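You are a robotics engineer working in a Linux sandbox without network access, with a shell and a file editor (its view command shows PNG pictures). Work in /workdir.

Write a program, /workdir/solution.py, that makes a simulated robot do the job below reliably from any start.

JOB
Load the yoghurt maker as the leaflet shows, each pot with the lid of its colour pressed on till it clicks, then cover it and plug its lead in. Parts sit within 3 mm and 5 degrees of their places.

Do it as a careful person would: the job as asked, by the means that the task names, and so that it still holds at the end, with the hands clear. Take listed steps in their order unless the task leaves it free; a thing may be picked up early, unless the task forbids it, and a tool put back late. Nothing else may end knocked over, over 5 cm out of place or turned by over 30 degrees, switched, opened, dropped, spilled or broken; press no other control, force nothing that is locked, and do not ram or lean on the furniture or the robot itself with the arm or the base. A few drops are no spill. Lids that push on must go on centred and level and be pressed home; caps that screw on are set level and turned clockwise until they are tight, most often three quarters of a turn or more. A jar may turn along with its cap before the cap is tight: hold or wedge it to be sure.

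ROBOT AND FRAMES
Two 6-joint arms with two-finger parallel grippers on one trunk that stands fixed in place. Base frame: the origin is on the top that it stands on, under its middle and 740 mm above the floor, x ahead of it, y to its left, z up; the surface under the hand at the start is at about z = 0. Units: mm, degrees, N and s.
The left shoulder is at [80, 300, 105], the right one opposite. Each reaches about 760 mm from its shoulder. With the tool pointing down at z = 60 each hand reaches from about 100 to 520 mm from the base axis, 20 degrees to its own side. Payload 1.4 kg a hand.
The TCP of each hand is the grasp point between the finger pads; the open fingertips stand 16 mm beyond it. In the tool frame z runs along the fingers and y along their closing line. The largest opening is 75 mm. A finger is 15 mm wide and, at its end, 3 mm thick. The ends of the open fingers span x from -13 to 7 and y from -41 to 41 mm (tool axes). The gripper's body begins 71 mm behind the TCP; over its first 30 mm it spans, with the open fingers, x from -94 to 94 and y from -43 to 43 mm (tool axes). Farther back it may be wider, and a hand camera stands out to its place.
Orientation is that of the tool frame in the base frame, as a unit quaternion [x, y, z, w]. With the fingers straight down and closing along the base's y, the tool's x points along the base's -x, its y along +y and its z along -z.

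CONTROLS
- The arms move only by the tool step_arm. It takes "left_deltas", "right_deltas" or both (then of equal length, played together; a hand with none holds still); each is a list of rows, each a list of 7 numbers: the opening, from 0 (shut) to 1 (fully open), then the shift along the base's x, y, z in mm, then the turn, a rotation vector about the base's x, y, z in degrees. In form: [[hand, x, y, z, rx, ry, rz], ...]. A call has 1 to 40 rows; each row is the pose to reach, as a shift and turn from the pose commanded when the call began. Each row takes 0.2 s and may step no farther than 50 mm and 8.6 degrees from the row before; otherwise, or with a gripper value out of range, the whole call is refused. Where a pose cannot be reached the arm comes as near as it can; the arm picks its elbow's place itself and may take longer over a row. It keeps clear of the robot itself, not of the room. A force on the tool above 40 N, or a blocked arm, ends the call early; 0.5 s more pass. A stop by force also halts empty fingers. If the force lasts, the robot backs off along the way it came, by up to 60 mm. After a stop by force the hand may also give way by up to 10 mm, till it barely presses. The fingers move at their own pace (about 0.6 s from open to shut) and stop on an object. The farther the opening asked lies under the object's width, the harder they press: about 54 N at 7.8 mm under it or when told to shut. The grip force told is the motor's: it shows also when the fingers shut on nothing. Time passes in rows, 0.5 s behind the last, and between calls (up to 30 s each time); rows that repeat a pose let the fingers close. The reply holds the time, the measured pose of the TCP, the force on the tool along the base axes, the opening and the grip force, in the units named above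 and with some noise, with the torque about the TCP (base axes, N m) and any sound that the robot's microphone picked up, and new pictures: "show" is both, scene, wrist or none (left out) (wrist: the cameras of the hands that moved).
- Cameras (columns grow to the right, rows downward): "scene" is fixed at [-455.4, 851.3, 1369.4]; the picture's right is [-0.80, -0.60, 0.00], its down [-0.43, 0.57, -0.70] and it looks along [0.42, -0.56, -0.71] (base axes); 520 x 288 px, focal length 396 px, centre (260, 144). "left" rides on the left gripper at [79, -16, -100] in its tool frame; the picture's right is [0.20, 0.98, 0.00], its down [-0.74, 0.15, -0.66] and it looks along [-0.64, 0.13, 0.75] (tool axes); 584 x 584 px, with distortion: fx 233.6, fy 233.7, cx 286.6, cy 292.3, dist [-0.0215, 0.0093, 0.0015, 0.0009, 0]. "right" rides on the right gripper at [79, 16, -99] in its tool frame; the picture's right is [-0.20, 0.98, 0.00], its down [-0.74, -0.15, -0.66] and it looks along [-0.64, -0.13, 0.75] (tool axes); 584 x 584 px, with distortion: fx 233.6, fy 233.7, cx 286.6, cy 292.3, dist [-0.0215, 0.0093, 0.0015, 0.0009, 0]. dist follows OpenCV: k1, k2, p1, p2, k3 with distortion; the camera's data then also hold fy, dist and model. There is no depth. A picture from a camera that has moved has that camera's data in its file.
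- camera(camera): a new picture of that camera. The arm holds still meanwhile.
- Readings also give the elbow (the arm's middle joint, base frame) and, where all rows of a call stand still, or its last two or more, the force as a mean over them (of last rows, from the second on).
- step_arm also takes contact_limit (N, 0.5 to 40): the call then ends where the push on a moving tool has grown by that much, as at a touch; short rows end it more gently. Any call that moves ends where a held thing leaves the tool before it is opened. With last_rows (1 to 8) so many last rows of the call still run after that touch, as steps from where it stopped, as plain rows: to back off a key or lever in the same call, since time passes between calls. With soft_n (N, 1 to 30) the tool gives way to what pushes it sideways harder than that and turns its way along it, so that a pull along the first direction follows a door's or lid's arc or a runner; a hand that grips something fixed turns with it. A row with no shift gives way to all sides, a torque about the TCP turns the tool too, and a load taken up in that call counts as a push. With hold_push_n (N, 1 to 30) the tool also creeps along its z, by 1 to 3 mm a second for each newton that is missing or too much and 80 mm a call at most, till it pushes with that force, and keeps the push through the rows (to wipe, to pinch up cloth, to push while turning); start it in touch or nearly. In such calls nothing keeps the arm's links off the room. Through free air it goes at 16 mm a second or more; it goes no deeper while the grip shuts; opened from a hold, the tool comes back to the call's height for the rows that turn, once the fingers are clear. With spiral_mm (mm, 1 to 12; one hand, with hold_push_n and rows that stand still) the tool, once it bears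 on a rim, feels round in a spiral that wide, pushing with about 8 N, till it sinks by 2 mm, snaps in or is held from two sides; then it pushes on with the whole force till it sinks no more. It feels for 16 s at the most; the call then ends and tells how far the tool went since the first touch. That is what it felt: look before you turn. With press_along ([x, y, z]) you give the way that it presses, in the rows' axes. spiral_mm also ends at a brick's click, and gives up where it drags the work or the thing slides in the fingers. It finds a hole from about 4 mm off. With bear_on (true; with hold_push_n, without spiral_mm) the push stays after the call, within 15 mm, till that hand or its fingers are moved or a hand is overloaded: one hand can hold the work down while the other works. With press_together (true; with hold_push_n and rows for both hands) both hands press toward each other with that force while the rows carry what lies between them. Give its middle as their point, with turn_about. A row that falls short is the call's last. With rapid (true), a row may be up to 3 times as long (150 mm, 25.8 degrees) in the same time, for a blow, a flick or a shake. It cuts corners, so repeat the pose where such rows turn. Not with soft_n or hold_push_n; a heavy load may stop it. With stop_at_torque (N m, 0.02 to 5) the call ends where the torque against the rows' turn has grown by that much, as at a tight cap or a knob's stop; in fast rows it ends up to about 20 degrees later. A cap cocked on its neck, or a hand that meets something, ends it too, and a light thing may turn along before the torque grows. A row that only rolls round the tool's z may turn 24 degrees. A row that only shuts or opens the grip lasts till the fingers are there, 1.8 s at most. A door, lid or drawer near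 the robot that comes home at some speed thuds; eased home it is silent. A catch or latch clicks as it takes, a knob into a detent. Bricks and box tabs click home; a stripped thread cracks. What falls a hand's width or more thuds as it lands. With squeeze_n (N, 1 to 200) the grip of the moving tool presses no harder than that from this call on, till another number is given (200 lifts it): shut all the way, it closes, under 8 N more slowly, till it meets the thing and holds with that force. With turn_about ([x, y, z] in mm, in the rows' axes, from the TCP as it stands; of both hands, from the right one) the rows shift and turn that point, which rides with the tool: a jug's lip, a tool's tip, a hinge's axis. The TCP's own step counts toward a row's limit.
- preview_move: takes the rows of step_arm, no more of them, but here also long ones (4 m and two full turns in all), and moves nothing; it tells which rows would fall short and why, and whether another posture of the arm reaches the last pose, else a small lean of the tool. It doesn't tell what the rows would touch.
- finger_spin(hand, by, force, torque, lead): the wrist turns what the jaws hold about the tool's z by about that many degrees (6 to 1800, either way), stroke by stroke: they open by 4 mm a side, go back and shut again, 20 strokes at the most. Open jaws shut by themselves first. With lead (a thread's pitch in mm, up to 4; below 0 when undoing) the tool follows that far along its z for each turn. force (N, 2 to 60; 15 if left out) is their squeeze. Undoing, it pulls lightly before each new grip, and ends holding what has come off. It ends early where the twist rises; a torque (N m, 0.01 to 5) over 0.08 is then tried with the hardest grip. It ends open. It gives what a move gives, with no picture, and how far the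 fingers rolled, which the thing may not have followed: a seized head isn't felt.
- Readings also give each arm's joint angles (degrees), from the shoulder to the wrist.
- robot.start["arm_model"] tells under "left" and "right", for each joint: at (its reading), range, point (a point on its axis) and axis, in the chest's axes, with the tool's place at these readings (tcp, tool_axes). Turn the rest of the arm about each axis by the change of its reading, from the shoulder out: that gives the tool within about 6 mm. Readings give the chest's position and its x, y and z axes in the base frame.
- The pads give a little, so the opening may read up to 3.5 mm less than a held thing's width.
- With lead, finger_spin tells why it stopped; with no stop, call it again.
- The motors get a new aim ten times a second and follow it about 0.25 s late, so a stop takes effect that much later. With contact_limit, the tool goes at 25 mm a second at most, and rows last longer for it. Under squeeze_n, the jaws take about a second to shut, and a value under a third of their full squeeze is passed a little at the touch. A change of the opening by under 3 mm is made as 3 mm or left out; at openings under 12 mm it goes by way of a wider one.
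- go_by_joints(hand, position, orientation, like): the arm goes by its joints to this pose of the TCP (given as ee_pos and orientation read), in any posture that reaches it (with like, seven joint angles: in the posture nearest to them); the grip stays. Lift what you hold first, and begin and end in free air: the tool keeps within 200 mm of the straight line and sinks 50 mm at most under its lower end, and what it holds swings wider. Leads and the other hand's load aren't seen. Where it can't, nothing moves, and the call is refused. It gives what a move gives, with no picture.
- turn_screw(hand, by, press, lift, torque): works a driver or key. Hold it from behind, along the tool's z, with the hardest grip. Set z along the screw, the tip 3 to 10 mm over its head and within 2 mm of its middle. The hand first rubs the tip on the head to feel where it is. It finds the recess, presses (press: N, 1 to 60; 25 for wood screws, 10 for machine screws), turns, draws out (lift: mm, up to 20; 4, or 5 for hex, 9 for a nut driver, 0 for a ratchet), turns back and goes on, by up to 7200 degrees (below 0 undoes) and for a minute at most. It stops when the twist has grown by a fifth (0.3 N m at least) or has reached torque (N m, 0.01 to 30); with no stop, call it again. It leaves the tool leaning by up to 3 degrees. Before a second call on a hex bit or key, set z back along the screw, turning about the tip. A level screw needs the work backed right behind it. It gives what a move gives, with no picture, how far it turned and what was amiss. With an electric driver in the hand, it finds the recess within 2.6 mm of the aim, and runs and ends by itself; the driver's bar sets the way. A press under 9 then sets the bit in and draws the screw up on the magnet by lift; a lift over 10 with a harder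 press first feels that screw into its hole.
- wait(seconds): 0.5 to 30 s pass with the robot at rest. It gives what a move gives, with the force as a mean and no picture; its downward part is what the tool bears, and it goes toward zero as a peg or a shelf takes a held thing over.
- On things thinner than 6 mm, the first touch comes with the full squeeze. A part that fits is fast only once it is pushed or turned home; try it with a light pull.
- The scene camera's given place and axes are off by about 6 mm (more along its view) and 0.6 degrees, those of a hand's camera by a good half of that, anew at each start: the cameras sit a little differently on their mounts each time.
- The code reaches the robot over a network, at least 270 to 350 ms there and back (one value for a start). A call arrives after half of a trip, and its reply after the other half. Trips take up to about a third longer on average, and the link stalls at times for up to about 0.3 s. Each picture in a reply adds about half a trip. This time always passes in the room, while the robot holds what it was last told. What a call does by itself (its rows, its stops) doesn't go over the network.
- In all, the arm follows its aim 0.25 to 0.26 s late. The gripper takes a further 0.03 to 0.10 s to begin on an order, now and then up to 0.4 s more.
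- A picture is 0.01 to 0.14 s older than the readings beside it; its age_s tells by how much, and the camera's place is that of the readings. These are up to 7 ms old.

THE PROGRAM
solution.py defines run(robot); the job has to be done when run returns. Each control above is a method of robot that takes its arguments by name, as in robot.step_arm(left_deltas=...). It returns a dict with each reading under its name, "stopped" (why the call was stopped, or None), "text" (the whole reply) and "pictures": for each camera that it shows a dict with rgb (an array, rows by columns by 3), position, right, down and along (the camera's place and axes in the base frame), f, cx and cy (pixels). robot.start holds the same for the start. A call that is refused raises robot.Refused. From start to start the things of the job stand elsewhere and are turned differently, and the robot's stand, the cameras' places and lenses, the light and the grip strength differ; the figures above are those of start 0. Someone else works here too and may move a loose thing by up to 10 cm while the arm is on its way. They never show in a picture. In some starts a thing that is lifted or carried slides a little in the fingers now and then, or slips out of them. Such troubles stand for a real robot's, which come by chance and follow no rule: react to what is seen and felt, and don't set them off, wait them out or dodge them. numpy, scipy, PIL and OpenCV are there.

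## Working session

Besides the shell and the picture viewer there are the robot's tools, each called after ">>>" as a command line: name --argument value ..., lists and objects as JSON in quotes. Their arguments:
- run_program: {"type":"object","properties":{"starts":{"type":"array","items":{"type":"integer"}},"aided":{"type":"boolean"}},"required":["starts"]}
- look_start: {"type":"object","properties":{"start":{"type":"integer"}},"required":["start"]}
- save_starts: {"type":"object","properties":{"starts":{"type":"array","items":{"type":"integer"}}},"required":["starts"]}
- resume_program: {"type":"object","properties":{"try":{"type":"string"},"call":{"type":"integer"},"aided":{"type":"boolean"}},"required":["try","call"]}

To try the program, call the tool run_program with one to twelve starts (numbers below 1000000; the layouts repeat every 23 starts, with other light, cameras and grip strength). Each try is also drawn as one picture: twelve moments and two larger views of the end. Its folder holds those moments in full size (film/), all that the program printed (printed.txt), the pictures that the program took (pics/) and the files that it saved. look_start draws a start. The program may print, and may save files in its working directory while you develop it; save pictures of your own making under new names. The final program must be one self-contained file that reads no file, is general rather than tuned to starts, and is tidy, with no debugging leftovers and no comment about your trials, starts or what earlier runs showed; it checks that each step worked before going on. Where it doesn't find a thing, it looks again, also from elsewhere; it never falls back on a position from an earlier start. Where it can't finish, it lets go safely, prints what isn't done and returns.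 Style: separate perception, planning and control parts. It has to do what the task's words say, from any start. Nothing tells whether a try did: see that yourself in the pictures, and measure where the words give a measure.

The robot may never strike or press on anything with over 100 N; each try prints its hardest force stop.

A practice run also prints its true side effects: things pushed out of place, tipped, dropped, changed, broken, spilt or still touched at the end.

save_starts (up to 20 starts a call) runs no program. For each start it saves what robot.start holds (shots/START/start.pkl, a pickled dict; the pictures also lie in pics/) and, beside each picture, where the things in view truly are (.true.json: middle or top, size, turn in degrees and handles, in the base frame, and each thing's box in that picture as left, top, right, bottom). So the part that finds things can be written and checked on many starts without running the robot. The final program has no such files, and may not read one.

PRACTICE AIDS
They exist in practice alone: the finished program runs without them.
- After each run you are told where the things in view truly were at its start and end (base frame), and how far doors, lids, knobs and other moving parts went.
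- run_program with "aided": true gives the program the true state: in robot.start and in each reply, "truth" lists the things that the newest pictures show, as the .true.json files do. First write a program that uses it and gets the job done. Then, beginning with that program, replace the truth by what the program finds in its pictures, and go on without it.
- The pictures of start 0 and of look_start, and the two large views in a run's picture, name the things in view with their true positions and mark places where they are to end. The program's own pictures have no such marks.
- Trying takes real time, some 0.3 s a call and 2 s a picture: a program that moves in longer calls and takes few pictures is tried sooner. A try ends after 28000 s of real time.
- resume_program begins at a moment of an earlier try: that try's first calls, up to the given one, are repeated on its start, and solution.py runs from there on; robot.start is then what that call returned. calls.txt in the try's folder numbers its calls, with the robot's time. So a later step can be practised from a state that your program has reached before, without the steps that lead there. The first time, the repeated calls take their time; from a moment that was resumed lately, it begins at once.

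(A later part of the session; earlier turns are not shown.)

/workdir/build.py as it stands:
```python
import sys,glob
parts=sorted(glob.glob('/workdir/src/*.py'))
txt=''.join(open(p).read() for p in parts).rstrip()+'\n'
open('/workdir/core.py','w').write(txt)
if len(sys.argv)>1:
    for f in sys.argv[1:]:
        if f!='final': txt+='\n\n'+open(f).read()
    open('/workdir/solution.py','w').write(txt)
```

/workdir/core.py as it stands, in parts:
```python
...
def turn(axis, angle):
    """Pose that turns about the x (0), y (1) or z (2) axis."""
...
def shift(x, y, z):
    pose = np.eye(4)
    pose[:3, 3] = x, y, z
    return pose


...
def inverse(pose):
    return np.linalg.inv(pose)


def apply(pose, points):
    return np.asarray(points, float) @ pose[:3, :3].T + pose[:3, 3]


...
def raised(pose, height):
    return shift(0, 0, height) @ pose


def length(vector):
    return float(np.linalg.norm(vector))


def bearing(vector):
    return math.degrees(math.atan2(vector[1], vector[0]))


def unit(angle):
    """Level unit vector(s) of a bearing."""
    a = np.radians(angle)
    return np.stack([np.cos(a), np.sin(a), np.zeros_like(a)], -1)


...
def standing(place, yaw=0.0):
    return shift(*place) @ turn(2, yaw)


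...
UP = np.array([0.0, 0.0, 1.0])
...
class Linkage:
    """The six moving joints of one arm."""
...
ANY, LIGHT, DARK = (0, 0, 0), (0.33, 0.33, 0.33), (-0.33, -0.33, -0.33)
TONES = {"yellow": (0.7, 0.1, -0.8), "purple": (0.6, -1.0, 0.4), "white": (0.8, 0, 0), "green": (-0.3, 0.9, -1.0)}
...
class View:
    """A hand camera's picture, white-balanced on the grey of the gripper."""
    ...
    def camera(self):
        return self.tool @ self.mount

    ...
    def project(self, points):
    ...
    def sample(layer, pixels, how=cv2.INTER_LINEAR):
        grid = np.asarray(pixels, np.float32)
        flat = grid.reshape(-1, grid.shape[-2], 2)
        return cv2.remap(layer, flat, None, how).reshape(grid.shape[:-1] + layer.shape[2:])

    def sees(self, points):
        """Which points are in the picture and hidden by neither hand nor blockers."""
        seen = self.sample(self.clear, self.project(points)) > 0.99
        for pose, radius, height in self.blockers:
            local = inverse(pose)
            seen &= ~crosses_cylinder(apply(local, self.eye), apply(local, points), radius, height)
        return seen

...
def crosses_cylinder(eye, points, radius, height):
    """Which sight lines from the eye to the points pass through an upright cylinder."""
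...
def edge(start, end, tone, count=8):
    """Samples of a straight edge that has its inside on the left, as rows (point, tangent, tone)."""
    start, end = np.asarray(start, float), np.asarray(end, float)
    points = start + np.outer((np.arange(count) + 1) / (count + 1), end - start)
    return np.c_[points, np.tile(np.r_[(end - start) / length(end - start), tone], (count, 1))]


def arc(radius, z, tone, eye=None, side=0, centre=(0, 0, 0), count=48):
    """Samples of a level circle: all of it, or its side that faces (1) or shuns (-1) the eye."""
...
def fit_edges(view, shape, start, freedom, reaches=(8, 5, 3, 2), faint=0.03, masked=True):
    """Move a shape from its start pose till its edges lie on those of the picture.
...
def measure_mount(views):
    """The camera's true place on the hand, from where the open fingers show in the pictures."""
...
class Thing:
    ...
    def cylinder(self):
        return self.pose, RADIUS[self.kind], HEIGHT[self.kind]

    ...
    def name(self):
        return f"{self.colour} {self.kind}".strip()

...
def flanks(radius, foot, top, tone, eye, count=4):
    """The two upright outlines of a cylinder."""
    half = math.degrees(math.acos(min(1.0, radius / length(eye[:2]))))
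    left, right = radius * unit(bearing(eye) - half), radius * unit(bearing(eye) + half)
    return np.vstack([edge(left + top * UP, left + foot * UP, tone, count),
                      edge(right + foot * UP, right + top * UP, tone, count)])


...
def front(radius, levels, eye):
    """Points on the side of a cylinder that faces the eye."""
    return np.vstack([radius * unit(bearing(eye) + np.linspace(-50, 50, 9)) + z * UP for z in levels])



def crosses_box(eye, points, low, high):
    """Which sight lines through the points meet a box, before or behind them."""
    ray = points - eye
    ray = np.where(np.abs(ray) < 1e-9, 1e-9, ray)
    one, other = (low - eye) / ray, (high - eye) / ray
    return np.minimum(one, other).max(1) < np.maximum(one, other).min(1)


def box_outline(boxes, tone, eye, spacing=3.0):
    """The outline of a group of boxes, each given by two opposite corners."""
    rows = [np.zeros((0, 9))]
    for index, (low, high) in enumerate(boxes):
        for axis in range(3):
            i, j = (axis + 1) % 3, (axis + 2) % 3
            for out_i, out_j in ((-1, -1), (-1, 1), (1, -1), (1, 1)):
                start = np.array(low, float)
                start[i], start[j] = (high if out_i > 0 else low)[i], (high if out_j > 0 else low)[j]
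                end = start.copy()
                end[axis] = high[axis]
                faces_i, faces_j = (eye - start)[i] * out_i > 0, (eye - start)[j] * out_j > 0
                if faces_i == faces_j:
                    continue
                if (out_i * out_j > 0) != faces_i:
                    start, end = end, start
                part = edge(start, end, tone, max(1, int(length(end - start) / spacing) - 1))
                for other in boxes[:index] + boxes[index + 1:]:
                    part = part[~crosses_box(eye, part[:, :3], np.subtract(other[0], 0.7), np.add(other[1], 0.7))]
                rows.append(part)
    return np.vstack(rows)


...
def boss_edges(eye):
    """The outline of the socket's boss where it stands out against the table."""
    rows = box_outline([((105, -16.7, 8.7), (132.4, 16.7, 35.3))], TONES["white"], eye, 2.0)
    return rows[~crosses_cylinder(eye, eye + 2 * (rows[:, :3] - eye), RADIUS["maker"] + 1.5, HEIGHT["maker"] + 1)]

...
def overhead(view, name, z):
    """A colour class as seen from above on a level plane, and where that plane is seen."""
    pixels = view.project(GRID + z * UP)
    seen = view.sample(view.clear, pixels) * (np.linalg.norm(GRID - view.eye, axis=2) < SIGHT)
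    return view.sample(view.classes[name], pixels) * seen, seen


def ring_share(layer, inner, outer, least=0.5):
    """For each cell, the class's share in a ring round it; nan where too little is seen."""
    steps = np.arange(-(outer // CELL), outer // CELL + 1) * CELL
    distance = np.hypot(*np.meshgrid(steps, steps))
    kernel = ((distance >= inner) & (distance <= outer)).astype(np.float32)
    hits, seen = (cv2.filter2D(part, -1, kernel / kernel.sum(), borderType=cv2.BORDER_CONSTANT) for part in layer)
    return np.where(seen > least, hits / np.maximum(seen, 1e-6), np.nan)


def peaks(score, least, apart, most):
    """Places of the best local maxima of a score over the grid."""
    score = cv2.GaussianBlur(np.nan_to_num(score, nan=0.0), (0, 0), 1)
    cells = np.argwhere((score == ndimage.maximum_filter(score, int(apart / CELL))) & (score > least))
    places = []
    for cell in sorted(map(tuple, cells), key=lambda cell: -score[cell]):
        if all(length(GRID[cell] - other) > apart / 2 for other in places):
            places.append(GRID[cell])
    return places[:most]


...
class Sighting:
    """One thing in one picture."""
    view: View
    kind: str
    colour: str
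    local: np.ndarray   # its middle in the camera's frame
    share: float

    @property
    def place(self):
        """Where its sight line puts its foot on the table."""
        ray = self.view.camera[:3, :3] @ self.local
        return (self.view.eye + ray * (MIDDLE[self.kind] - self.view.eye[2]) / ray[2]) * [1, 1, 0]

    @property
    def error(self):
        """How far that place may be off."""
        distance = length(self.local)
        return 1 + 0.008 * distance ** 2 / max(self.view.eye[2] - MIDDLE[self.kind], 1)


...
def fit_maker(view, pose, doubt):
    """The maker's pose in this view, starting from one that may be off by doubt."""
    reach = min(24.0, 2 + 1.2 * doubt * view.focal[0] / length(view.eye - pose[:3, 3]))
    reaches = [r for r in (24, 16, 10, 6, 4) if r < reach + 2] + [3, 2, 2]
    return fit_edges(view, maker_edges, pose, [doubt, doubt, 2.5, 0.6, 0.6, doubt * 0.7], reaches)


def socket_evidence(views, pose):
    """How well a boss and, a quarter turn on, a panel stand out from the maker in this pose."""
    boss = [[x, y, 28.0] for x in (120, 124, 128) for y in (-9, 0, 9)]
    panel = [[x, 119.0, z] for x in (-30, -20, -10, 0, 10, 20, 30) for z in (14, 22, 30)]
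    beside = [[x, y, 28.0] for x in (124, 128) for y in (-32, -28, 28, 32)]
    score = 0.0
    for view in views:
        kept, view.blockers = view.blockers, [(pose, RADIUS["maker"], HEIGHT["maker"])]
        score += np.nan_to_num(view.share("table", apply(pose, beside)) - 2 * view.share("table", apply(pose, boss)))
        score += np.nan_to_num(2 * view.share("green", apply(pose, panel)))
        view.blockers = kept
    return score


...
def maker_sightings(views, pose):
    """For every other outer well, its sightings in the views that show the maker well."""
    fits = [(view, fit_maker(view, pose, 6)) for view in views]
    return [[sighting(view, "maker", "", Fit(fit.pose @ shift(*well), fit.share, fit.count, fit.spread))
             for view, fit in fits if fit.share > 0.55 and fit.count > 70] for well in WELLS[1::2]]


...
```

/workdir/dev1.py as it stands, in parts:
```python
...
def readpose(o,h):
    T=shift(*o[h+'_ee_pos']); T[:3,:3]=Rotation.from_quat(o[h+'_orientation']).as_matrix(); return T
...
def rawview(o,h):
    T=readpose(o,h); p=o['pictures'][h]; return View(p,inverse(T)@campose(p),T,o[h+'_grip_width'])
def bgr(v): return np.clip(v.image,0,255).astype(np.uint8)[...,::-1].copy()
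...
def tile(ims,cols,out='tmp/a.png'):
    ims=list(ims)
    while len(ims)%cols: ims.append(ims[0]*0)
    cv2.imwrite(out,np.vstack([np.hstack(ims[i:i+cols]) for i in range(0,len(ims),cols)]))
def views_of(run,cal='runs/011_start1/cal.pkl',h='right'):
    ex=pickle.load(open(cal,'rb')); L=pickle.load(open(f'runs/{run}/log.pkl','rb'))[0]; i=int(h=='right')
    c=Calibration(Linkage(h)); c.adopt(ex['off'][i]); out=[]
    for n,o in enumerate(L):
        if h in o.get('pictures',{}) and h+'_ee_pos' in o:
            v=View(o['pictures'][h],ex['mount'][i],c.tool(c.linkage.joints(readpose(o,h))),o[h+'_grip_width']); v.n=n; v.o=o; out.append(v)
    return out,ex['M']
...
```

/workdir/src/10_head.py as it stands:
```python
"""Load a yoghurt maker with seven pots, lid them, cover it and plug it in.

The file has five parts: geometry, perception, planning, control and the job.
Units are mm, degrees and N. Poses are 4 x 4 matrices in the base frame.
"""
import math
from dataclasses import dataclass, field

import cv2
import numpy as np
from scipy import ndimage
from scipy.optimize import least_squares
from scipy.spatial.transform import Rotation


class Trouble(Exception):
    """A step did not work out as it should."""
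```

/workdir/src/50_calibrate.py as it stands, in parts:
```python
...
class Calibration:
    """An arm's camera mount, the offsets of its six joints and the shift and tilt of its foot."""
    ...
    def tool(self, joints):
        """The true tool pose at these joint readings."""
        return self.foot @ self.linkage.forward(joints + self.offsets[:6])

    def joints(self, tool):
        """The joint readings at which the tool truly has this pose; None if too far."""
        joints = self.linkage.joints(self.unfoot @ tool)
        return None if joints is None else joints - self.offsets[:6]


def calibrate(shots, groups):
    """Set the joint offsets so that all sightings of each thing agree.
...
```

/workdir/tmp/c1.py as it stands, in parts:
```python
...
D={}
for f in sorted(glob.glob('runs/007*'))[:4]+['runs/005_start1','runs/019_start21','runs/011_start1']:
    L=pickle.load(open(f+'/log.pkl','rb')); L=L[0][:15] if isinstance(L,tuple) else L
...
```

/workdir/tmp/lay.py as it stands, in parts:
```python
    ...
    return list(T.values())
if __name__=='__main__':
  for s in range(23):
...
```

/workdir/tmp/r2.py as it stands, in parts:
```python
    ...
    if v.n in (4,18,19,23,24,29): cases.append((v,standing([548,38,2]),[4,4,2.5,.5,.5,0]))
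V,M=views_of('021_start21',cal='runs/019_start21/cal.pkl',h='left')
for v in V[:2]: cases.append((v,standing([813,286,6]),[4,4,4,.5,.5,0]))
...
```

View /workdir/tmp/a.png

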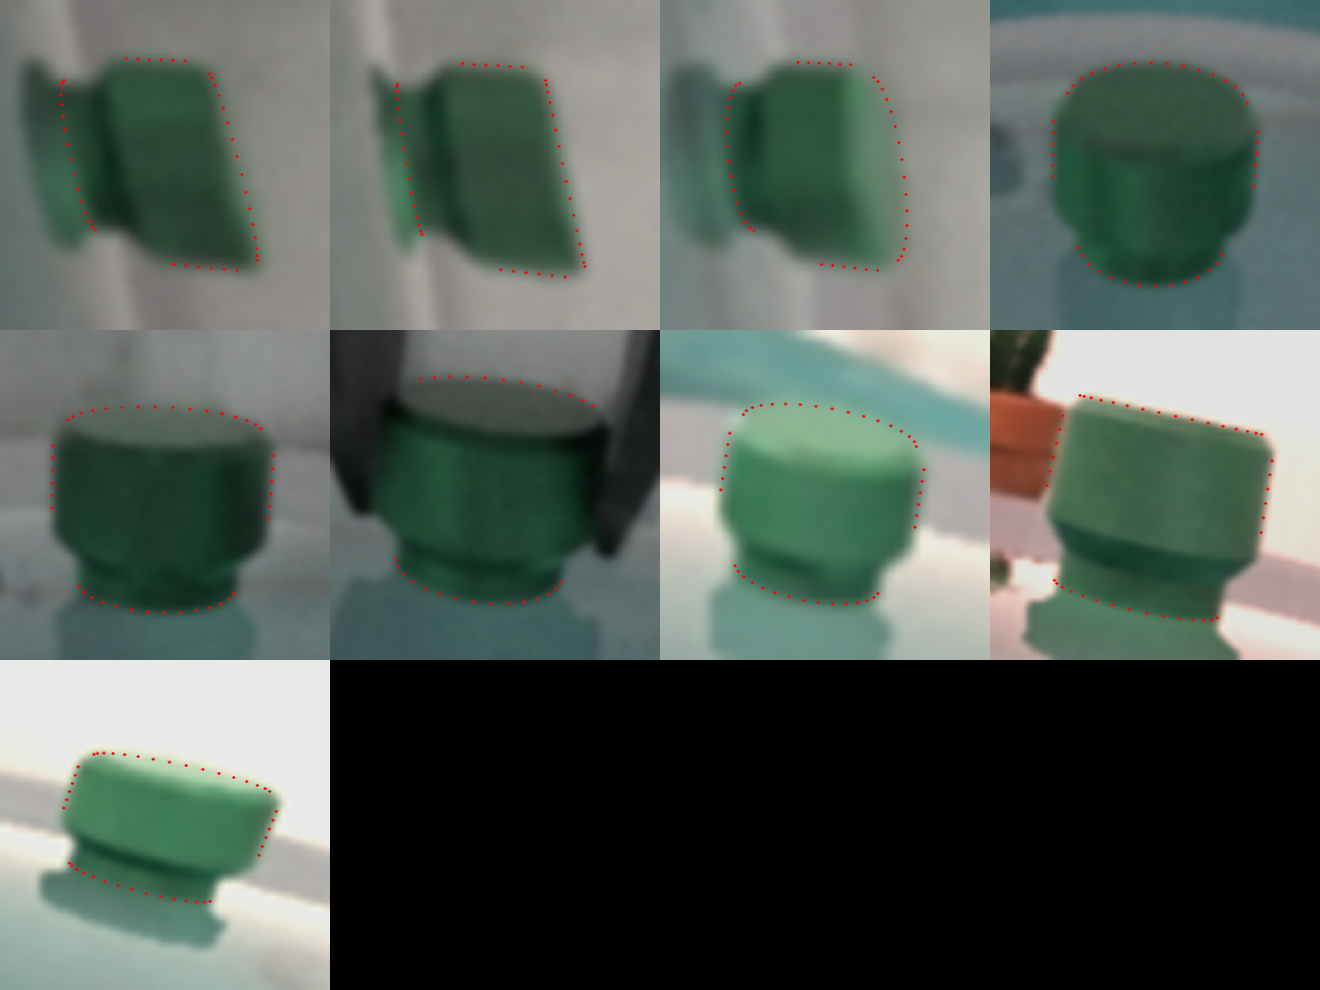

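```bash
cd /workdir; cp -r src tmp/src_old; cat > src/40_shapes.py <<'E'

# =============================================================================
# Perception: the shapes of the things
# =============================================================================

# A thing's frame lies in the middle of its foot. The maker's x points to its socket, the plug's to its nose.
RADIUS = {"pot": 27.3, "lid": 28.0, "maker": 115.0, "cover": 107.0, "plug": 24.0}
HEIGHT = {"pot": 64.0, "lid": 16.0, "maker": 52.0, "cover": 84.0, "plug": 16.0}
MIDDLE = {"pot": 58.0, "lid": 8.0, "maker": 44.0, "cover": 75.0, "plug": 8.0}
WELLS = np.vstack([np.zeros(3), 72 * unit(np.arange(6) * 60.0)])
WELL_FLOOR, DECK, FILL_LEVEL, LID_SEAT = 24.0, 44.0, 58.0, 76.5
PLUG_SEAT = standing((149.0, 0.0, 14.0), 180)
PLUG_NOSE = 11.0
PLUG_BOXES = [((-15.6, -9.4, 0.5), (15.6, 9.4, 15.6)), ((15, -6.8, 4.5), (26.8, 6.8, 11.5)),
              ((-27, -3.5, 5), (-15, 3.5, 11))]


@dataclass(eq=False)
class Thing:
    kind: str
    colour: str
    pose: np.ndarray
    error: float = 10.0     # how far its place may be off
    support: float = 0.0    # how much the pictures vouch for it

    @property
    def place(self):
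        return self.pose[:3, 3]

    @property
    def name(self):
        return f"{self.colour} {self.kind}" if self.kind in ("pot", "lid") else self.kind

    @property
    def blocker(self):
        """The cylinder that it hides things behind."""
        if self.kind == "cover":
            return raised(self.pose, 60), 16.0, 24.0
        return self.pose, RADIUS[self.kind], HEIGHT[self.kind]

    @property
    def solids(self):
        """Upright cylinders (x, y, radius, top) that fill it out."""
        parts = {"maker": [(0, 0, 115, DECK), (117, 0, 22, 36), (0, 85, 45, 42)],
                 "cover": [(0, 0, 107, 52), (0, 0, 85, 61), (0, 0, 16, 84)]}
        return [(*apply(self.pose, (x, y, 0))[:2], radius, self.place[2] + top)
                for x, y, radius, top in parts.get(self.kind, [(0, 0, RADIUS[self.kind], HEIGHT[self.kind])])]

    def edges(self, eye):
        """Samples of its edges that show from an eye in its own frame."""
        if self.kind in ("pot", "lid"):
            return (pot_edges if self.kind == "pot" else lid_edges)(eye, self.colour)
        return {"maker": maker_edges, "cover": knob_edges, "plug": plug_edges}[self.kind](eye)


def flanks(radius, foot, top, tone, eye, count=4):
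    """The two upright outlines of a cylinder."""
    half = math.degrees(math.acos(min(1.0, radius / length(eye[:2]))))
    left, right = radius * unit(bearing(eye) - half), radius * unit(bearing(eye) + half)
    return np.vstack([edge(left + top * UP, left + foot * UP, tone, count),
                      edge(right + foot * UP, right + top * UP, tone, count)])


def lid_edges(eye, colour):
    tone = TONES[colour]
    return np.vstack([arc(27.6, 14.7, tone, eye, -1), arc(27.6, 0.5, tone, eye, 1)])


def pot_edges(eye, colour):
    """The yoghurt's surface and the label."""
    tone = np.array(TONES[colour])
    rows = [arc(21.5, FILL_LEVEL, TONES["white"], eye, -1)]
    if colour == "white":
        return np.vstack(rows + [arc(21.5, FILL_LEVEL, LIGHT, eye, 1, count=24)])
    return np.vstack(rows + [arc(27.3, 44.1, -tone, eye, 1), arc(27.3, 23.8, tone, eye, 1),
                             flanks(27.3, 23.8, 44.1, tone, eye)])


def maker_edges(eye):
    rows = [arc(114.7, 51.3, ANY, eye, -1, count=90)]
    for well in WELLS:
        rows += [arc(29.7, DECK, ANY, eye, 1, well, 30), arc(28.2, 41.2, ANY, eye, -1, well, 30)]
    return np.vstack(rows)


def knob_edges(eye):
    return np.vstack([arc(14.0, 83.8, ANY, eye, -1, count=32), flanks(15.7, 69.5, 82.5, ANY, eye, 6),
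                      arc(11.7, 60.3, (-0.6, 0, -0.6), eye, 1, count=32)])


def crosses_box(eye, points, low, high):
    """Which sight lines through the points meet a box, before or behind them."""
    ray = points - eye
    ray = np.where(np.abs(ray) < 1e-9, 1e-9, ray)
    one, other = (low - eye) / ray, (high - eye) / ray
    return np.minimum(one, other).max(1) < np.maximum(one, other).min(1)


def box_outline(boxes, tone, eye, spacing):
    """The outline of a group of boxes, each given by two opposite corners."""
    rows = [np.zeros((0, 9))]
    for (low, high), axis, out_i, out_j in product(boxes, range(3), (-1, 1), (-1, 1)):
        i, j = (axis + 1) % 3, (axis + 2) % 3
        start = np.array(low, float)
        start[i], start[j] = (high if out_i > 0 else low)[i], (high if out_j > 0 else low)[j]
        end = start.copy()
        end[axis] = high[axis]
        faces_i, faces_j = (eye - start)[i] * out_i > 0, (eye - start)[j] * out_j > 0
        if faces_i == faces_j:
            continue
        if (out_i * out_j > 0) != faces_i:
            start, end = end, start
        part = edge(start, end, tone, max(1, int(length(end - start) / spacing) - 1))
        for other in boxes:
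            if other != (low, high):
                part = part[~crosses_box(eye, part[:, :3], np.subtract(other[0], 0.7), np.add(other[1], 0.7))]
        rows.append(part)
    return np.vstack(rows)


def plug_edges(eye):
    return box_outline(PLUG_BOXES, (0, -0.5, -0.5), eye, 2.5)


def boss_edges(eye):
    """The outline of the socket's boss where it stands out against the table."""
    rows = box_outline([((105, -16.7, 8.7), (132.4, 16.7, 35.3))], TONES["white"], eye, 1.5)
    return rows[~crosses_cylinder(eye, eye + 2 * (rows[:, :3] - eye), RADIUS["maker"] + 1.5, HEIGHT["maker"] + 1)]


def stack_edges(parts, eye):
    """The edges of things that stand together in the maker's frame and hide each other."""
    every = []
    for part in parts:
        rows = part.edges(apply(inverse(part.pose), eye))
        rows[:, :3], rows[:, 3:6] = apply(part.pose, rows[:, :3]), rows[:, 3:6] @ part.pose[:3, :3].T
        for other in parts:
            if other is not part and other.kind in ("pot", "lid"):
                rows = rows[~crosses_cylinder(eye - other.place, rows[:, :3] - other.place,
                                              RADIUS[other.kind], HEIGHT[other.kind])]
        every.append(rows)
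    return np.vstack(every)


def rings(radii, z, count=16):
    return np.vstack([radius * unit(np.arange(count) * 360 / count) + z * UP for radius in radii])


def front(radius, levels, eye):
    """Points on the side of a cylinder that faces the eye."""
    return np.vstack([radius * unit(bearing(eye) + np.linspace(-50, 50, 9)) + z * UP for z in levels])


def looks_right(view, thing):
    """Whether the picture has the thing's colours where they belong."""
    eye = apply(inverse(thing.pose), view.eye)
    colour = "pale" if thing.colour == "white" else thing.colour

    def share(name, points):
        return view.share(name, apply(thing.pose, points))

    if thing.kind == "pot":
        steep = eye[2] - FILL_LEVEL > 3.5 * length(eye[:2])
        label = front(27, (28, 34, 40), eye)
        if colour == "pale":
            labelled = not steep and share("pale", label) + share("dark", label) > 0.75
        else:
            labelled = share(colour, label) > 0.5
        return labelled and share("pale", rings((6, 12, 17), FILL_LEVEL)) > 0.85
    if thing.kind == "lid":
        return share(colour, rings((6, 13, 19, 24), 15)) > 0.85 and not share(colour, front(38, (0,), eye)) > 0.5
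    if thing.kind == "cover":
        return share("green", front(14, (71, 75, 79), eye)) > 0.6 and share("green", rings((45, 70, 95), 55)) < 0.15
    beside = [(x, y, 0) for x in (-12, 0, 12, 24) for y in (-30, 30)]
    return share("dark", rings((3, 6), 16, 8)) > 0.8 and share("table", beside) > 0.45

E
cat > src/45_find.py <<'E'

# =============================================================================
# Perception: finding things in pictures
# =============================================================================

CELL, SIGHT = 5.0, 880.0
GRID = np.stack(np.meshgrid(np.arange(-120, 950, CELL), np.arange(-900, 901, CELL), [0.0], indexing="ij"), -1)[:, :, 0]


def overhead(view, name, z):
    """A colour class as seen from above on a level plane, and where that plane is seen."""
    pixels = view.project(GRID + z * UP)
    seen = view.sample(view.clear, pixels) * (np.linalg.norm(GRID - view.eye, axis=2) < SIGHT)
    return view.sample(view.classes[name], pixels) * seen, seen


def overhead_of_all(views, name, z):
    parts = [overhead(view, name, z) for view in views]
    seen = sum(part[1] for part in parts)
    return sum(part[0] for part in parts) / np.maximum(seen, 1), np.minimum(seen, 1)


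def ring_share(layer, inner, outer, least=0.5):
    """For each cell, the class's share in a ring round it; nan where too little is seen."""
    steps = np.arange(-(outer // CELL), outer // CELL + 1) * CELL
    distance = np.hypot(*np.meshgrid(steps, steps))
    kernel = ((distance >= inner) & (distance <= outer)).astype(np.float32)
    hits, seen = (cv2.filter2D(part, -1, kernel / kernel.sum(), borderType=cv2.BORDER_CONSTANT) for part in layer)
    return np.where(seen > least, hits / np.maximum(seen, 1e-6), np.nan)


def peaks(score, least, apart, most):
    """Places of the best local maxima of a score over the grid."""
    score = cv2.GaussianBlur(np.nan_to_num(score, nan=0.0), (0, 0), 1)
    cells = np.argwhere((score == ndimage.maximum_filter(score, int(apart / CELL))) & (score > least))
    places = []
    for cell in sorted(map(tuple, cells), key=lambda cell: -score[cell]):
        if all(length(GRID[cell] - other) > apart / 2 for other in places):
            places.append(GRID[cell])
    return places[:most]


def round_spots(view, name, z, radius, most, margin=8):
    """Places where a colour class fills a disc and little of the ring round it, the nearest first."""
    layer = overhead(view, name, z)
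    inside, around = ring_share(layer, 0, radius), ring_share(layer, radius + margin, radius + margin + 8, 0.3)
    return sorted(peaks(np.where(inside > 0.6, inside - around, 0), 0.3, 45, most),
                  key=lambda place: length(place - view.eye))


@dataclass(eq=False)
class Sighting:
    """One thing in one picture."""
    view: View
    kind: str
    colour: str
    local: np.ndarray   # its middle in the camera's frame
    yaw: float
    share: float

    @property
    def place(self):
        """Where its sight line puts its foot on the table."""
        ray = self.view.camera[:3, :3] @ self.local
        return (self.view.eye + ray * (MIDDLE[self.kind] - self.view.eye[2]) / ray[2]) * [1, 1, 0]

    @property
    def error(self):
        """How far that place may be off."""
        return 1 + 0.008 * length(self.local) ** 2 / max(self.view.eye[2] - MIDDLE[self.kind], 1)


def sighting(view, thing, share):
    local = apply(inverse(view.camera) @ thing.pose, MIDDLE[thing.kind] * UP)
    return Sighting(view, thing.kind, thing.colour, local, bearing(thing.pose[:, 0]), share)


def reaches_for(view, place, doubt):
    """Search widths in pixels that narrow down from a doubt in mm."""
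    widest = 2 + 1.2 * doubt * view.focal[0] / length(view.eye - place)
    return [reach for reach in (24, 16, 10, 6, 4) if reach < widest + 2] + [3, 2, 2]


def fit_standing(view, thing, doubt, rise):
    """A thing on the table as this picture has it, with the share of its edges found; None if it is not there."""
    freedom = [doubt, doubt, rise, 0, 0, 12 if thing.kind == "plug" else 0]
    fit = fit_edges(view, thing.edges, thing.pose, freedom, reaches_for(view, thing.place, doubt))
    found = replace(thing, pose=fit.pose)
    if fit.share > 0.55 and fit.count >= 14 and abs(found.place[2]) < 4 + 3 * rise and looks_right(view, found):
        return found, fit.share
    return None


def plug_ways(view, place):
    """The likeliest turns of a plug lying here: its lead leaves at the tail."""
    def evidence(yaw):
        pose = standing(place, yaw)
        body = [(x, y, 10) for x in (-12, 0, 12) for y in (-6, 0, 6)] + [(22, 0, 8), (-22, 0, 8), (-30, 0, 5)]
        around = [(x, y, 4) for x in (-10, 0, 10) for y in (-19, 19)] + [(40, y, 4) for y in (-8, 0, 8)]
        return np.nan_to_num(view.share("dark", apply(pose, body)) - view.share("dark", apply(pose, around)))

    best = max(range(0, 360, 15), key=evidence)
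    return best, best + 180


def has_lead(view, plug):
    """Whether more that is dark lies behind the plug than before it."""
    def dark(x):
        points = [(x * ahead, y, 4) for ahead in (36, 42, 48, 54) for y in range(-14, 15, 2)]
        return np.nan_to_num(1 - view.share("table", apply(plug.pose, points)))

    return dark(-1) > dark(1) + 0.03


def candidates(view):
    """Guesses at things in a picture, as lists of alternatives."""
    for place in round_spots(view, "white", FILL_LEVEL, 19, 14):
        label = place + front(27, (28, 34, 40), view.eye - place)
        colours = [colour for colour in ("yellow", "purple") if view.share(colour, label) > 0.15] or ["white"]
        yield [Thing("pot", colour, standing(place)) for colour in colours]
    for colour in ("yellow", "purple", "white"):
        for place in round_spots(view, colour, 10, 26, 8):
            yield [Thing("lid", colour, standing(place))]
    for place in round_spots(view, "green", MIDDLE["cover"], 13, 4, 20):
        yield [Thing("cover", "green", standing(place))]
    for place in round_spots(view, "dark", 10, 9, 4, 22):
        yield [Thing("plug", "dark", standing(place, yaw)) for yaw in plug_ways(view, place)]


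def find_things(view, slack):
    """Sightings of loose things; slack is the doubt in the camera's tilt, in degrees."""
    found, blockers = [], list(view.blockers)
    for guesses in candidates(view):
        rise = 1.5 + math.radians(slack) * length(guesses[0].place - view.eye)
        fits = [fit for fit in (fit_standing(view, guess, rise + 8, rise) for guess in guesses)
                if fit and (fit[0].kind != "plug" or has_lead(view, fit[0]))]
        if fits:
            thing, share = max(fits, key=lambda fit: fit[1])
            found.append(sighting(view, thing, share))
            view.blockers.append(thing.blocker)
    view.blockers = blockers
    return found


def group(sightings, gate):
    """Sort sightings into groups that show the same thing."""
    groups = []
    for one in sorted(sightings, key=lambda one: one.error):
        near = [(length(one.place - members[0].place), index) for index, members in enumerate(groups)
                if (members[0].kind, members[0].colour) == (one.kind, one.colour)
                and all(other.view is not one.view for other in members)]
        if near and min(near)[0] < gate(one):
            groups[min(near)[1]].append(one)
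        else:
            groups.append([one])
    return groups


def fit_maker(view, pose, doubt, shape=maker_edges):
    """The maker's pose in this view, starting from one that may be off by doubt."""
    return fit_edges(view, shape, pose, [doubt, doubt, 2.5, 0.6, 0.6, doubt * 0.7], reaches_for(view, pose[:3, 3], doubt))


def socket_evidence(views, pose):
    """How well a boss and, a quarter turn on, a panel stand out from the maker in this pose."""
    boss = [[x, y, 28.0] for x in (120, 124, 128) for y in (-9, 0, 9)]
    panel = [[x, 119.0, z] for x in (-30, -20, -10, 0, 10, 20, 30) for z in (14, 22, 30)]
    beside = [[x, y, 28.0] for x in (124, 128) for y in (-32, -28, 28, 32)]
    score = 0.0
    for view in views:
        kept, view.blockers = view.blockers, [(pose, RADIUS["maker"], HEIGHT["maker"])]
        score += np.nan_to_num(view.share("table", apply(pose, beside)) - 2 * view.share("table", apply(pose, boss)))
        score += np.nan_to_num(2 * view.share("green", apply(pose, panel)))
        view.blockers = kept
    return score


def find_maker(views):
    """The empty maker's pose, or None."""
    inside = ring_share(overhead_of_all(views, "pale", DECK), 0, 100)
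    around = ring_share(overhead_of_all(views, "table", DECK), 125, 150, 0.3)
    for place in peaks(np.where(inside > 0.6, inside + around, 0), 0.9, 150, 3):
        whole = apply(standing(place), rings((50, 100), DECK))
        best = max(views, key=lambda view: view.sees(whole).mean() / length(view.eye - place))
        fit = max((fit_maker(best, standing(place, yaw), 12) for yaw in range(0, 60, 10)), key=lambda fit: fit.count)
        if fit.share > 0.55 and fit.count > 60:
            pose = standing(fit.pose[:3, 3] * [1, 1, 0], bearing(fit.pose[:, 0]))
            return max((pose @ turn(2, 60 * k) for k in range(6)), key=lambda pose: socket_evidence(views, pose))
    return None


def maker_sightings(views, pose):
    """For every other outer well, its sightings in the views that show the maker well."""
    fits = [(view, fit_maker(view, pose, 6)) for view in views]
    return [[sighting(view, Thing("maker", "white", fit.pose @ shift(*well)), fit.share)
             for view, fit in fits if fit.share > 0.55 and fit.count > 70] for well in WELLS[1::2]]

E
sed -i 's/^from dataclasses import dataclass, field/from dataclasses import dataclass, replace\nfrom itertools import product/' src/10_head.py
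cat >> src/50_calibrate.py <<'E'

def calibrate_by_survey(shots):
    """Calibrate the arms on the things that a round of pictures shows. Returns the maker's pose, or None."""
    views = list(shots)

    def repeated(sightings, gate):
        return [members for members in group(sightings, gate) if len(members) > 1]

    coloured = [one for view in views for one in find_things(view, 3) if one.colour in ("yellow", "purple")]
    calibrate(shots, repeated(coloured, lambda one: 20 + 6 * one.error))
    calibrate(shots, repeated(coloured, lambda one: 20 + 3 * one.error))
    maker = find_maker(views)
    if maker is None:
        return None
    wells = [members for members in maker_sightings(views, maker) if members]
    for view in views:
        view.blockers = [(maker, RADIUS["maker"], HEIGHT["maker"])]
    sightings = [one for view in views for one in find_things(view, 1)]
    for view in views:
        view.blockers = []
    calibrate(shots, wells + repeated(sightings, lambda one: 15 + 2 * one.error))
    return find_maker(views)

E
cat > src/55_scene.py <<'E'

# =============================================================================
# Perception: the map of the table
# =============================================================================

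class Scene:
    """What the pictures so far tell: the maker, what is in it, the loose things and the bare table."""

    def __init__(self):
        self.maker = None
        self.fitted = []    # things in or on the maker, posed in its frame
        self.loose = []
        self.bare = np.zeros(GRID.shape[:2], bool)

    def on_maker(self, part):
        return replace(part, pose=self.maker.pose @ part.pose)

    def things(self):
        """Everything known, posed in the base frame."""
        return self.loose + [self.maker] + [self.on_maker(part) for part in self.fitted] if self.maker else self.loose

    def solids(self, without=()):
        return [solid for thing in self.things() if thing not in without for solid in thing.solids]

    def of_kind(self, kind, colour):
        """The loose things of this sort that are worth going to."""
        things = [thing for thing in self.loose if (thing.kind, thing.colour) == (kind, colour)]
        most = max((thing.support for thing in things), default=0)
        return [thing for thing in things if thing.support > min(0.5 * most, 0.7)]

    def take_in(self, view, held=None):
        """Bring the map up to date with a picture."""
        view.blockers = [thing.blocker for thing in self.things() + [held] if thing and thing not in self.loose]
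        self.loose = [thing for thing in self.loose if not self._is_gone(view, thing)]
        for one in find_things(view, 0.7):
            self._add(one)
        view.blockers = []
        table, seen = overhead(view, "table", 0)
        near = np.linalg.norm(GRID - view.eye, axis=2) < 2.3 * view.eye[2]
        self.bare |= ndimage.binary_erosion((table > 0.7) & (seen > 0.9) & near, iterations=2)

    @staticmethod
    def _is_gone(view, thing):
        size = 6 if thing.kind in ("cover", "plug") else 16
        if length(view.eye - thing.place) > 25 * size or thing.error > size:
            return False
        return view.share("table", apply(thing.pose, rings((size, 1.5 * size), MIDDLE[thing.kind]))) > 0.9

    def _add(self, one):
        if length((one.place - self.maker.place)[:2]) < RADIUS["maker"] + 15:
            return
        pose, support = standing(one.place, one.yaw), one.share / one.error ** 0.5
        for thing in sorted(self.loose, key=lambda thing: length(thing.place - one.place)):
            apart = length((thing.place - one.place)[:2])
            if (thing.kind, thing.colour) == (one.kind, one.colour) and apart < min(70, 15 + 2 * (thing.error + one.error)):
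                thing.support += support
                if one.error < max(thing.error, 3.5):
                    thing.pose, thing.error = pose, one.error
                return
        self.loose.append(Thing(one.kind, one.colour, pose, one.error, support))

    def confirm(self, view, thing, doubt):
        """Measure a loose thing in a close picture. False if it is not where it was."""
        view.blockers = [other.blocker for other in self.things() if other is not thing and other.error < 8]
        fit = fit_standing(view, thing, doubt, 5.0)
        view.blockers = []
        if fit:
            thing.pose, thing.error, thing.support = fit[0].pose, 1.5, thing.support + 1
        return bool(fit)

    def forget(self, thing):
        self.loose = [other for other in self.loose if other is not thing]

    def track_maker(self, view, held=None, doubt=5.0):
        """Measure the maker, with what stands in it, in a close picture. False if it does not show there."""
        parts = [Thing("maker", "white", np.eye(4))] + [part for part in self.fitted if part.kind != "cover"]
        view.blockers = [held.blocker] if held else []
        fits = [fit_maker(view, self.maker.pose, size, lambda eye: stack_edges(parts, eye)) for size in (doubt / 2, doubt)]
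        view.blockers = []
        fit = max(fits, key=lambda fit: fit.count)
        if fit.share < 0.45 or fit.count < 35:
            return False
        self.maker.pose = standing(apply(fit.pose, DECK * UP) - DECK * UP, bearing(fit.pose[:, 0]))
        return True

    def free_spots(self, thing):
        """Places on the bare table with room for the thing and for fingers round it."""
        bare = self.bare if thing.kind != "cover" else ndimage.binary_closing(self.bare, iterations=5)
        room = ndimage.distance_transform_edt(bare, CELL)
        for x, y, radius, _ in self.solids([thing]):
            room = np.minimum(room, np.hypot(GRID[..., 0] - x, GRID[..., 1] - y) - radius - 25)
        return GRID[::3, ::3][room[::3, ::3] > RADIUS[thing.kind] - 4]

E
cat > tmp/v5.py <<'E'
from dev1 import *
nm=dict(yellow='quince',purple='damson',white='plain')
def tname(t): return f'{nm[t.colour]} yoghurt pot' if t.kind=='pot' else f'{t.colour} pot lid' if t.kind=='lid' else 'clear cover' if t.kind=='cover' else 'lead plug'
def survey(L):
    shots={}; cals={}
    for h in ('left','right'):
        O=[o for o in L if h in o['pictures']]; c=cals[h]=Calibration(Linkage(h)); c.mount=measure_mount([rawview(o,h) for o in O[1:]])
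        for o in O:
            q=c.linkage.joints(readpose(o,h)); shots[View(o['pictures'][h],c.mount,c.tool(q),o[h+'_grip_width'])]=(c,q)
    M=calibrate_by_survey(shots); S=Scene(); S.maker=Thing('maker','white',M)
    for v in shots: S.take_in(v)
    return S,shots,cals
def report(S,T):
    out=[]
    for s in S.loose:
        e=min([s.place[:2]-t[1][:2] for t in T if t[0]==tname(s)]+[s.place[:2]],key=length); out.append(f'{s.colour[0]}{s.kind[:2]}{s.support:.1f}:{e[0]:.0f},{e[1]:.0f}'+(f'/{bearing(s.pose[:,0]):.0f}' if s.kind=='plug' else ''))
    print(len(out),' '.join(sorted(out)))
if __name__=='__main__':
  ims=[]
  for f in sorted(glob.glob('runs/007*'))[:4]+['runs/019_start21','runs/011_start1']:
    L=pickle.load(open(f+'/log.pkl','rb')); L=L[0][:15] if isinstance(L,tuple) else L; t0=time.time()
    T={(t['name'],tuple(t['centre']),t.get('yaw')) for o in L for t in o.get('truth',[])}
    S,shots,cals=survey(L); print(f,S.maker.place,round(time.time()-t0,1)); report(S,T)
    im=np.dstack([S.bare*200]*3).astype(np.uint8)
    for x,y,r,z in S.solids(): cv2.circle(im,(int((y+900)/5),int((x+120)/5)),int(r/5),(0,0,255),1)
    ims.append(cv2.resize(im[::-1,::-1],None,fx=1.3,fy=1.3))
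  tile(ims,3)
E
./py tmp/v5.py
```

```text
runs/007_start0 [ 270.58 -303.72    0.  ] 28.5
24 dpl0.2:38,-291/47 dpl0.5:275,-122/180 gco0.1:236,667 gco0.1:249,815 gco0.1:277,745 gco0.3:134,-906 gco1.5:2,-2 pli0.9:-0,1 pli2.4:-1,-3 pli2.9:-1,0 ppo0.3:-0,-3 ppo1.4:-1,-4 ppo1.8:-1,-3 wli0.2:244,-550 wli0.2:441,-284 wli0.5:458,-445 wli1.3:-2,-2 yli0.3:192,182 yli1.8:-1,-5 yli2.7:-1,-1 yli2.9:-1,-0 ypo0.9:1,-4 ypo1.6:-1,-3 ypo1.8:-0,-3
runs/007_start12 [357.84 258.73   0.  ] 23.3
26 dpl2.3:-16,-3/-180 gco1.1:561,-318 gco1.3:-15,0 pli0.8:-18,0 pli1.0:-16,3 pli2.9:-16,-2 ppo1.2:-12,-2 ppo1.4:-16,-2 ppo2.5:-15,0 wli0.3:423,109 wli0.3:486,29 wli0.4:159,251 wli1.2:-16,-2 wpo0.1:292,-803 wpo0.1:422,110 wpo0.1:479,229 wpo0.2:-18,-7 wpo0.2:420,276 wpo0.2:77,-801 wpo0.2:84,-943 yli0.6:-16,-1 yli1.4:-12,-3 yli1.9:-17,-2 ypo1.2:-18,-3 ypo1.3:-13,-5 ypo2.2:-13,-2
runs/007_start21 [460.48 176.52   0.  ] 20.1
19 gco0.5:252,-431 gco0.6:-1,3 pli1.2:-1,4 pli2.2:-3,3 pli2.2:-3,5 ppo0.8:-3,0 ppo1.7:-3,2 ppo1.9:-3,1 wli0.3:404,28 wli0.7:474,-49 wli1.2:-2,2 wpo0.1:817,-342 wpo1.1:-3,3 yli0.3:-2,3 yli1.4:-3,1 yli1.9:-2,5 ypo1.2:-3,2 ypo1.9:-2,3 ypo2.3:-2,4
runs/007_start6 [ 256.06 -345.74    0.  ] 20.2
22 dpl0.9:-2,0/180 gco0.2:131,-948 gco0.5:127,215 gco0.5:130,591 gco1.3:-1,1 pli1.3:-1,-1 pli1.7:-2,-0 pli3.0:-1,1 ppo0.8:-2,0 ppo1.3:-2,-0 ppo1.7:-2,-0 wli0.1:636,-866 wli0.3:440,-638 wli0.5:79,-539 wli3.5:-2,0 wpo0.2:47,545 yli1.3:-2,-1 yli1.3:-2,-2 yli2.8:-2,-0 ypo0.9:-0,-3 ypo1.3:-0,-4 ypo1.8:-1,-1
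runs/019_start21 [459.03 175.79   0.  ] 18.7
18 gco0.3:258,-431 gco0.4:-38,-0 pli1.2:-2,2 pli1.9:-3,4 pli2.2:-3,3 ppo1.1:-3,2 ppo1.6:-4,3 ppo2.0:-4,3 wli0.3:388,41 wli0.3:476,-54 wli0.7:-2,0 wpo1.1:-4,5 yli0.3:0,-0 yli1.4:-5,2 yli1.9:-2,4 ypo1.2:-4,5 ypo2.0:-3,3 ypo2.2:-2,3
runs/011_start1 [ 354.54 -305.47    0.  ] 18.5
22 dpl1.8:278,-124/179 gco1.5:0,-3 pli0.9:4,-2 pli1.3:1,-2 pli2.5:3,-6 ppo0.3:-0,-5 ppo0.9:0,-6 ppo1.9:-2,-6 wli0.3:245,-489 wli2.3:3,-2 wpo0.1:356,368 wpo0.1:550,197 wpo1.3:1,-6 yli0.1:16,238 yli0.2:-175,244 yli0.2:254,231 yli0.9:1,-3 yli1.9:-2,-5 yli2.5:4,-4 ypo0.6:1,-5 ypo1.1:0,-5 ypo1.4:-2,-5
```

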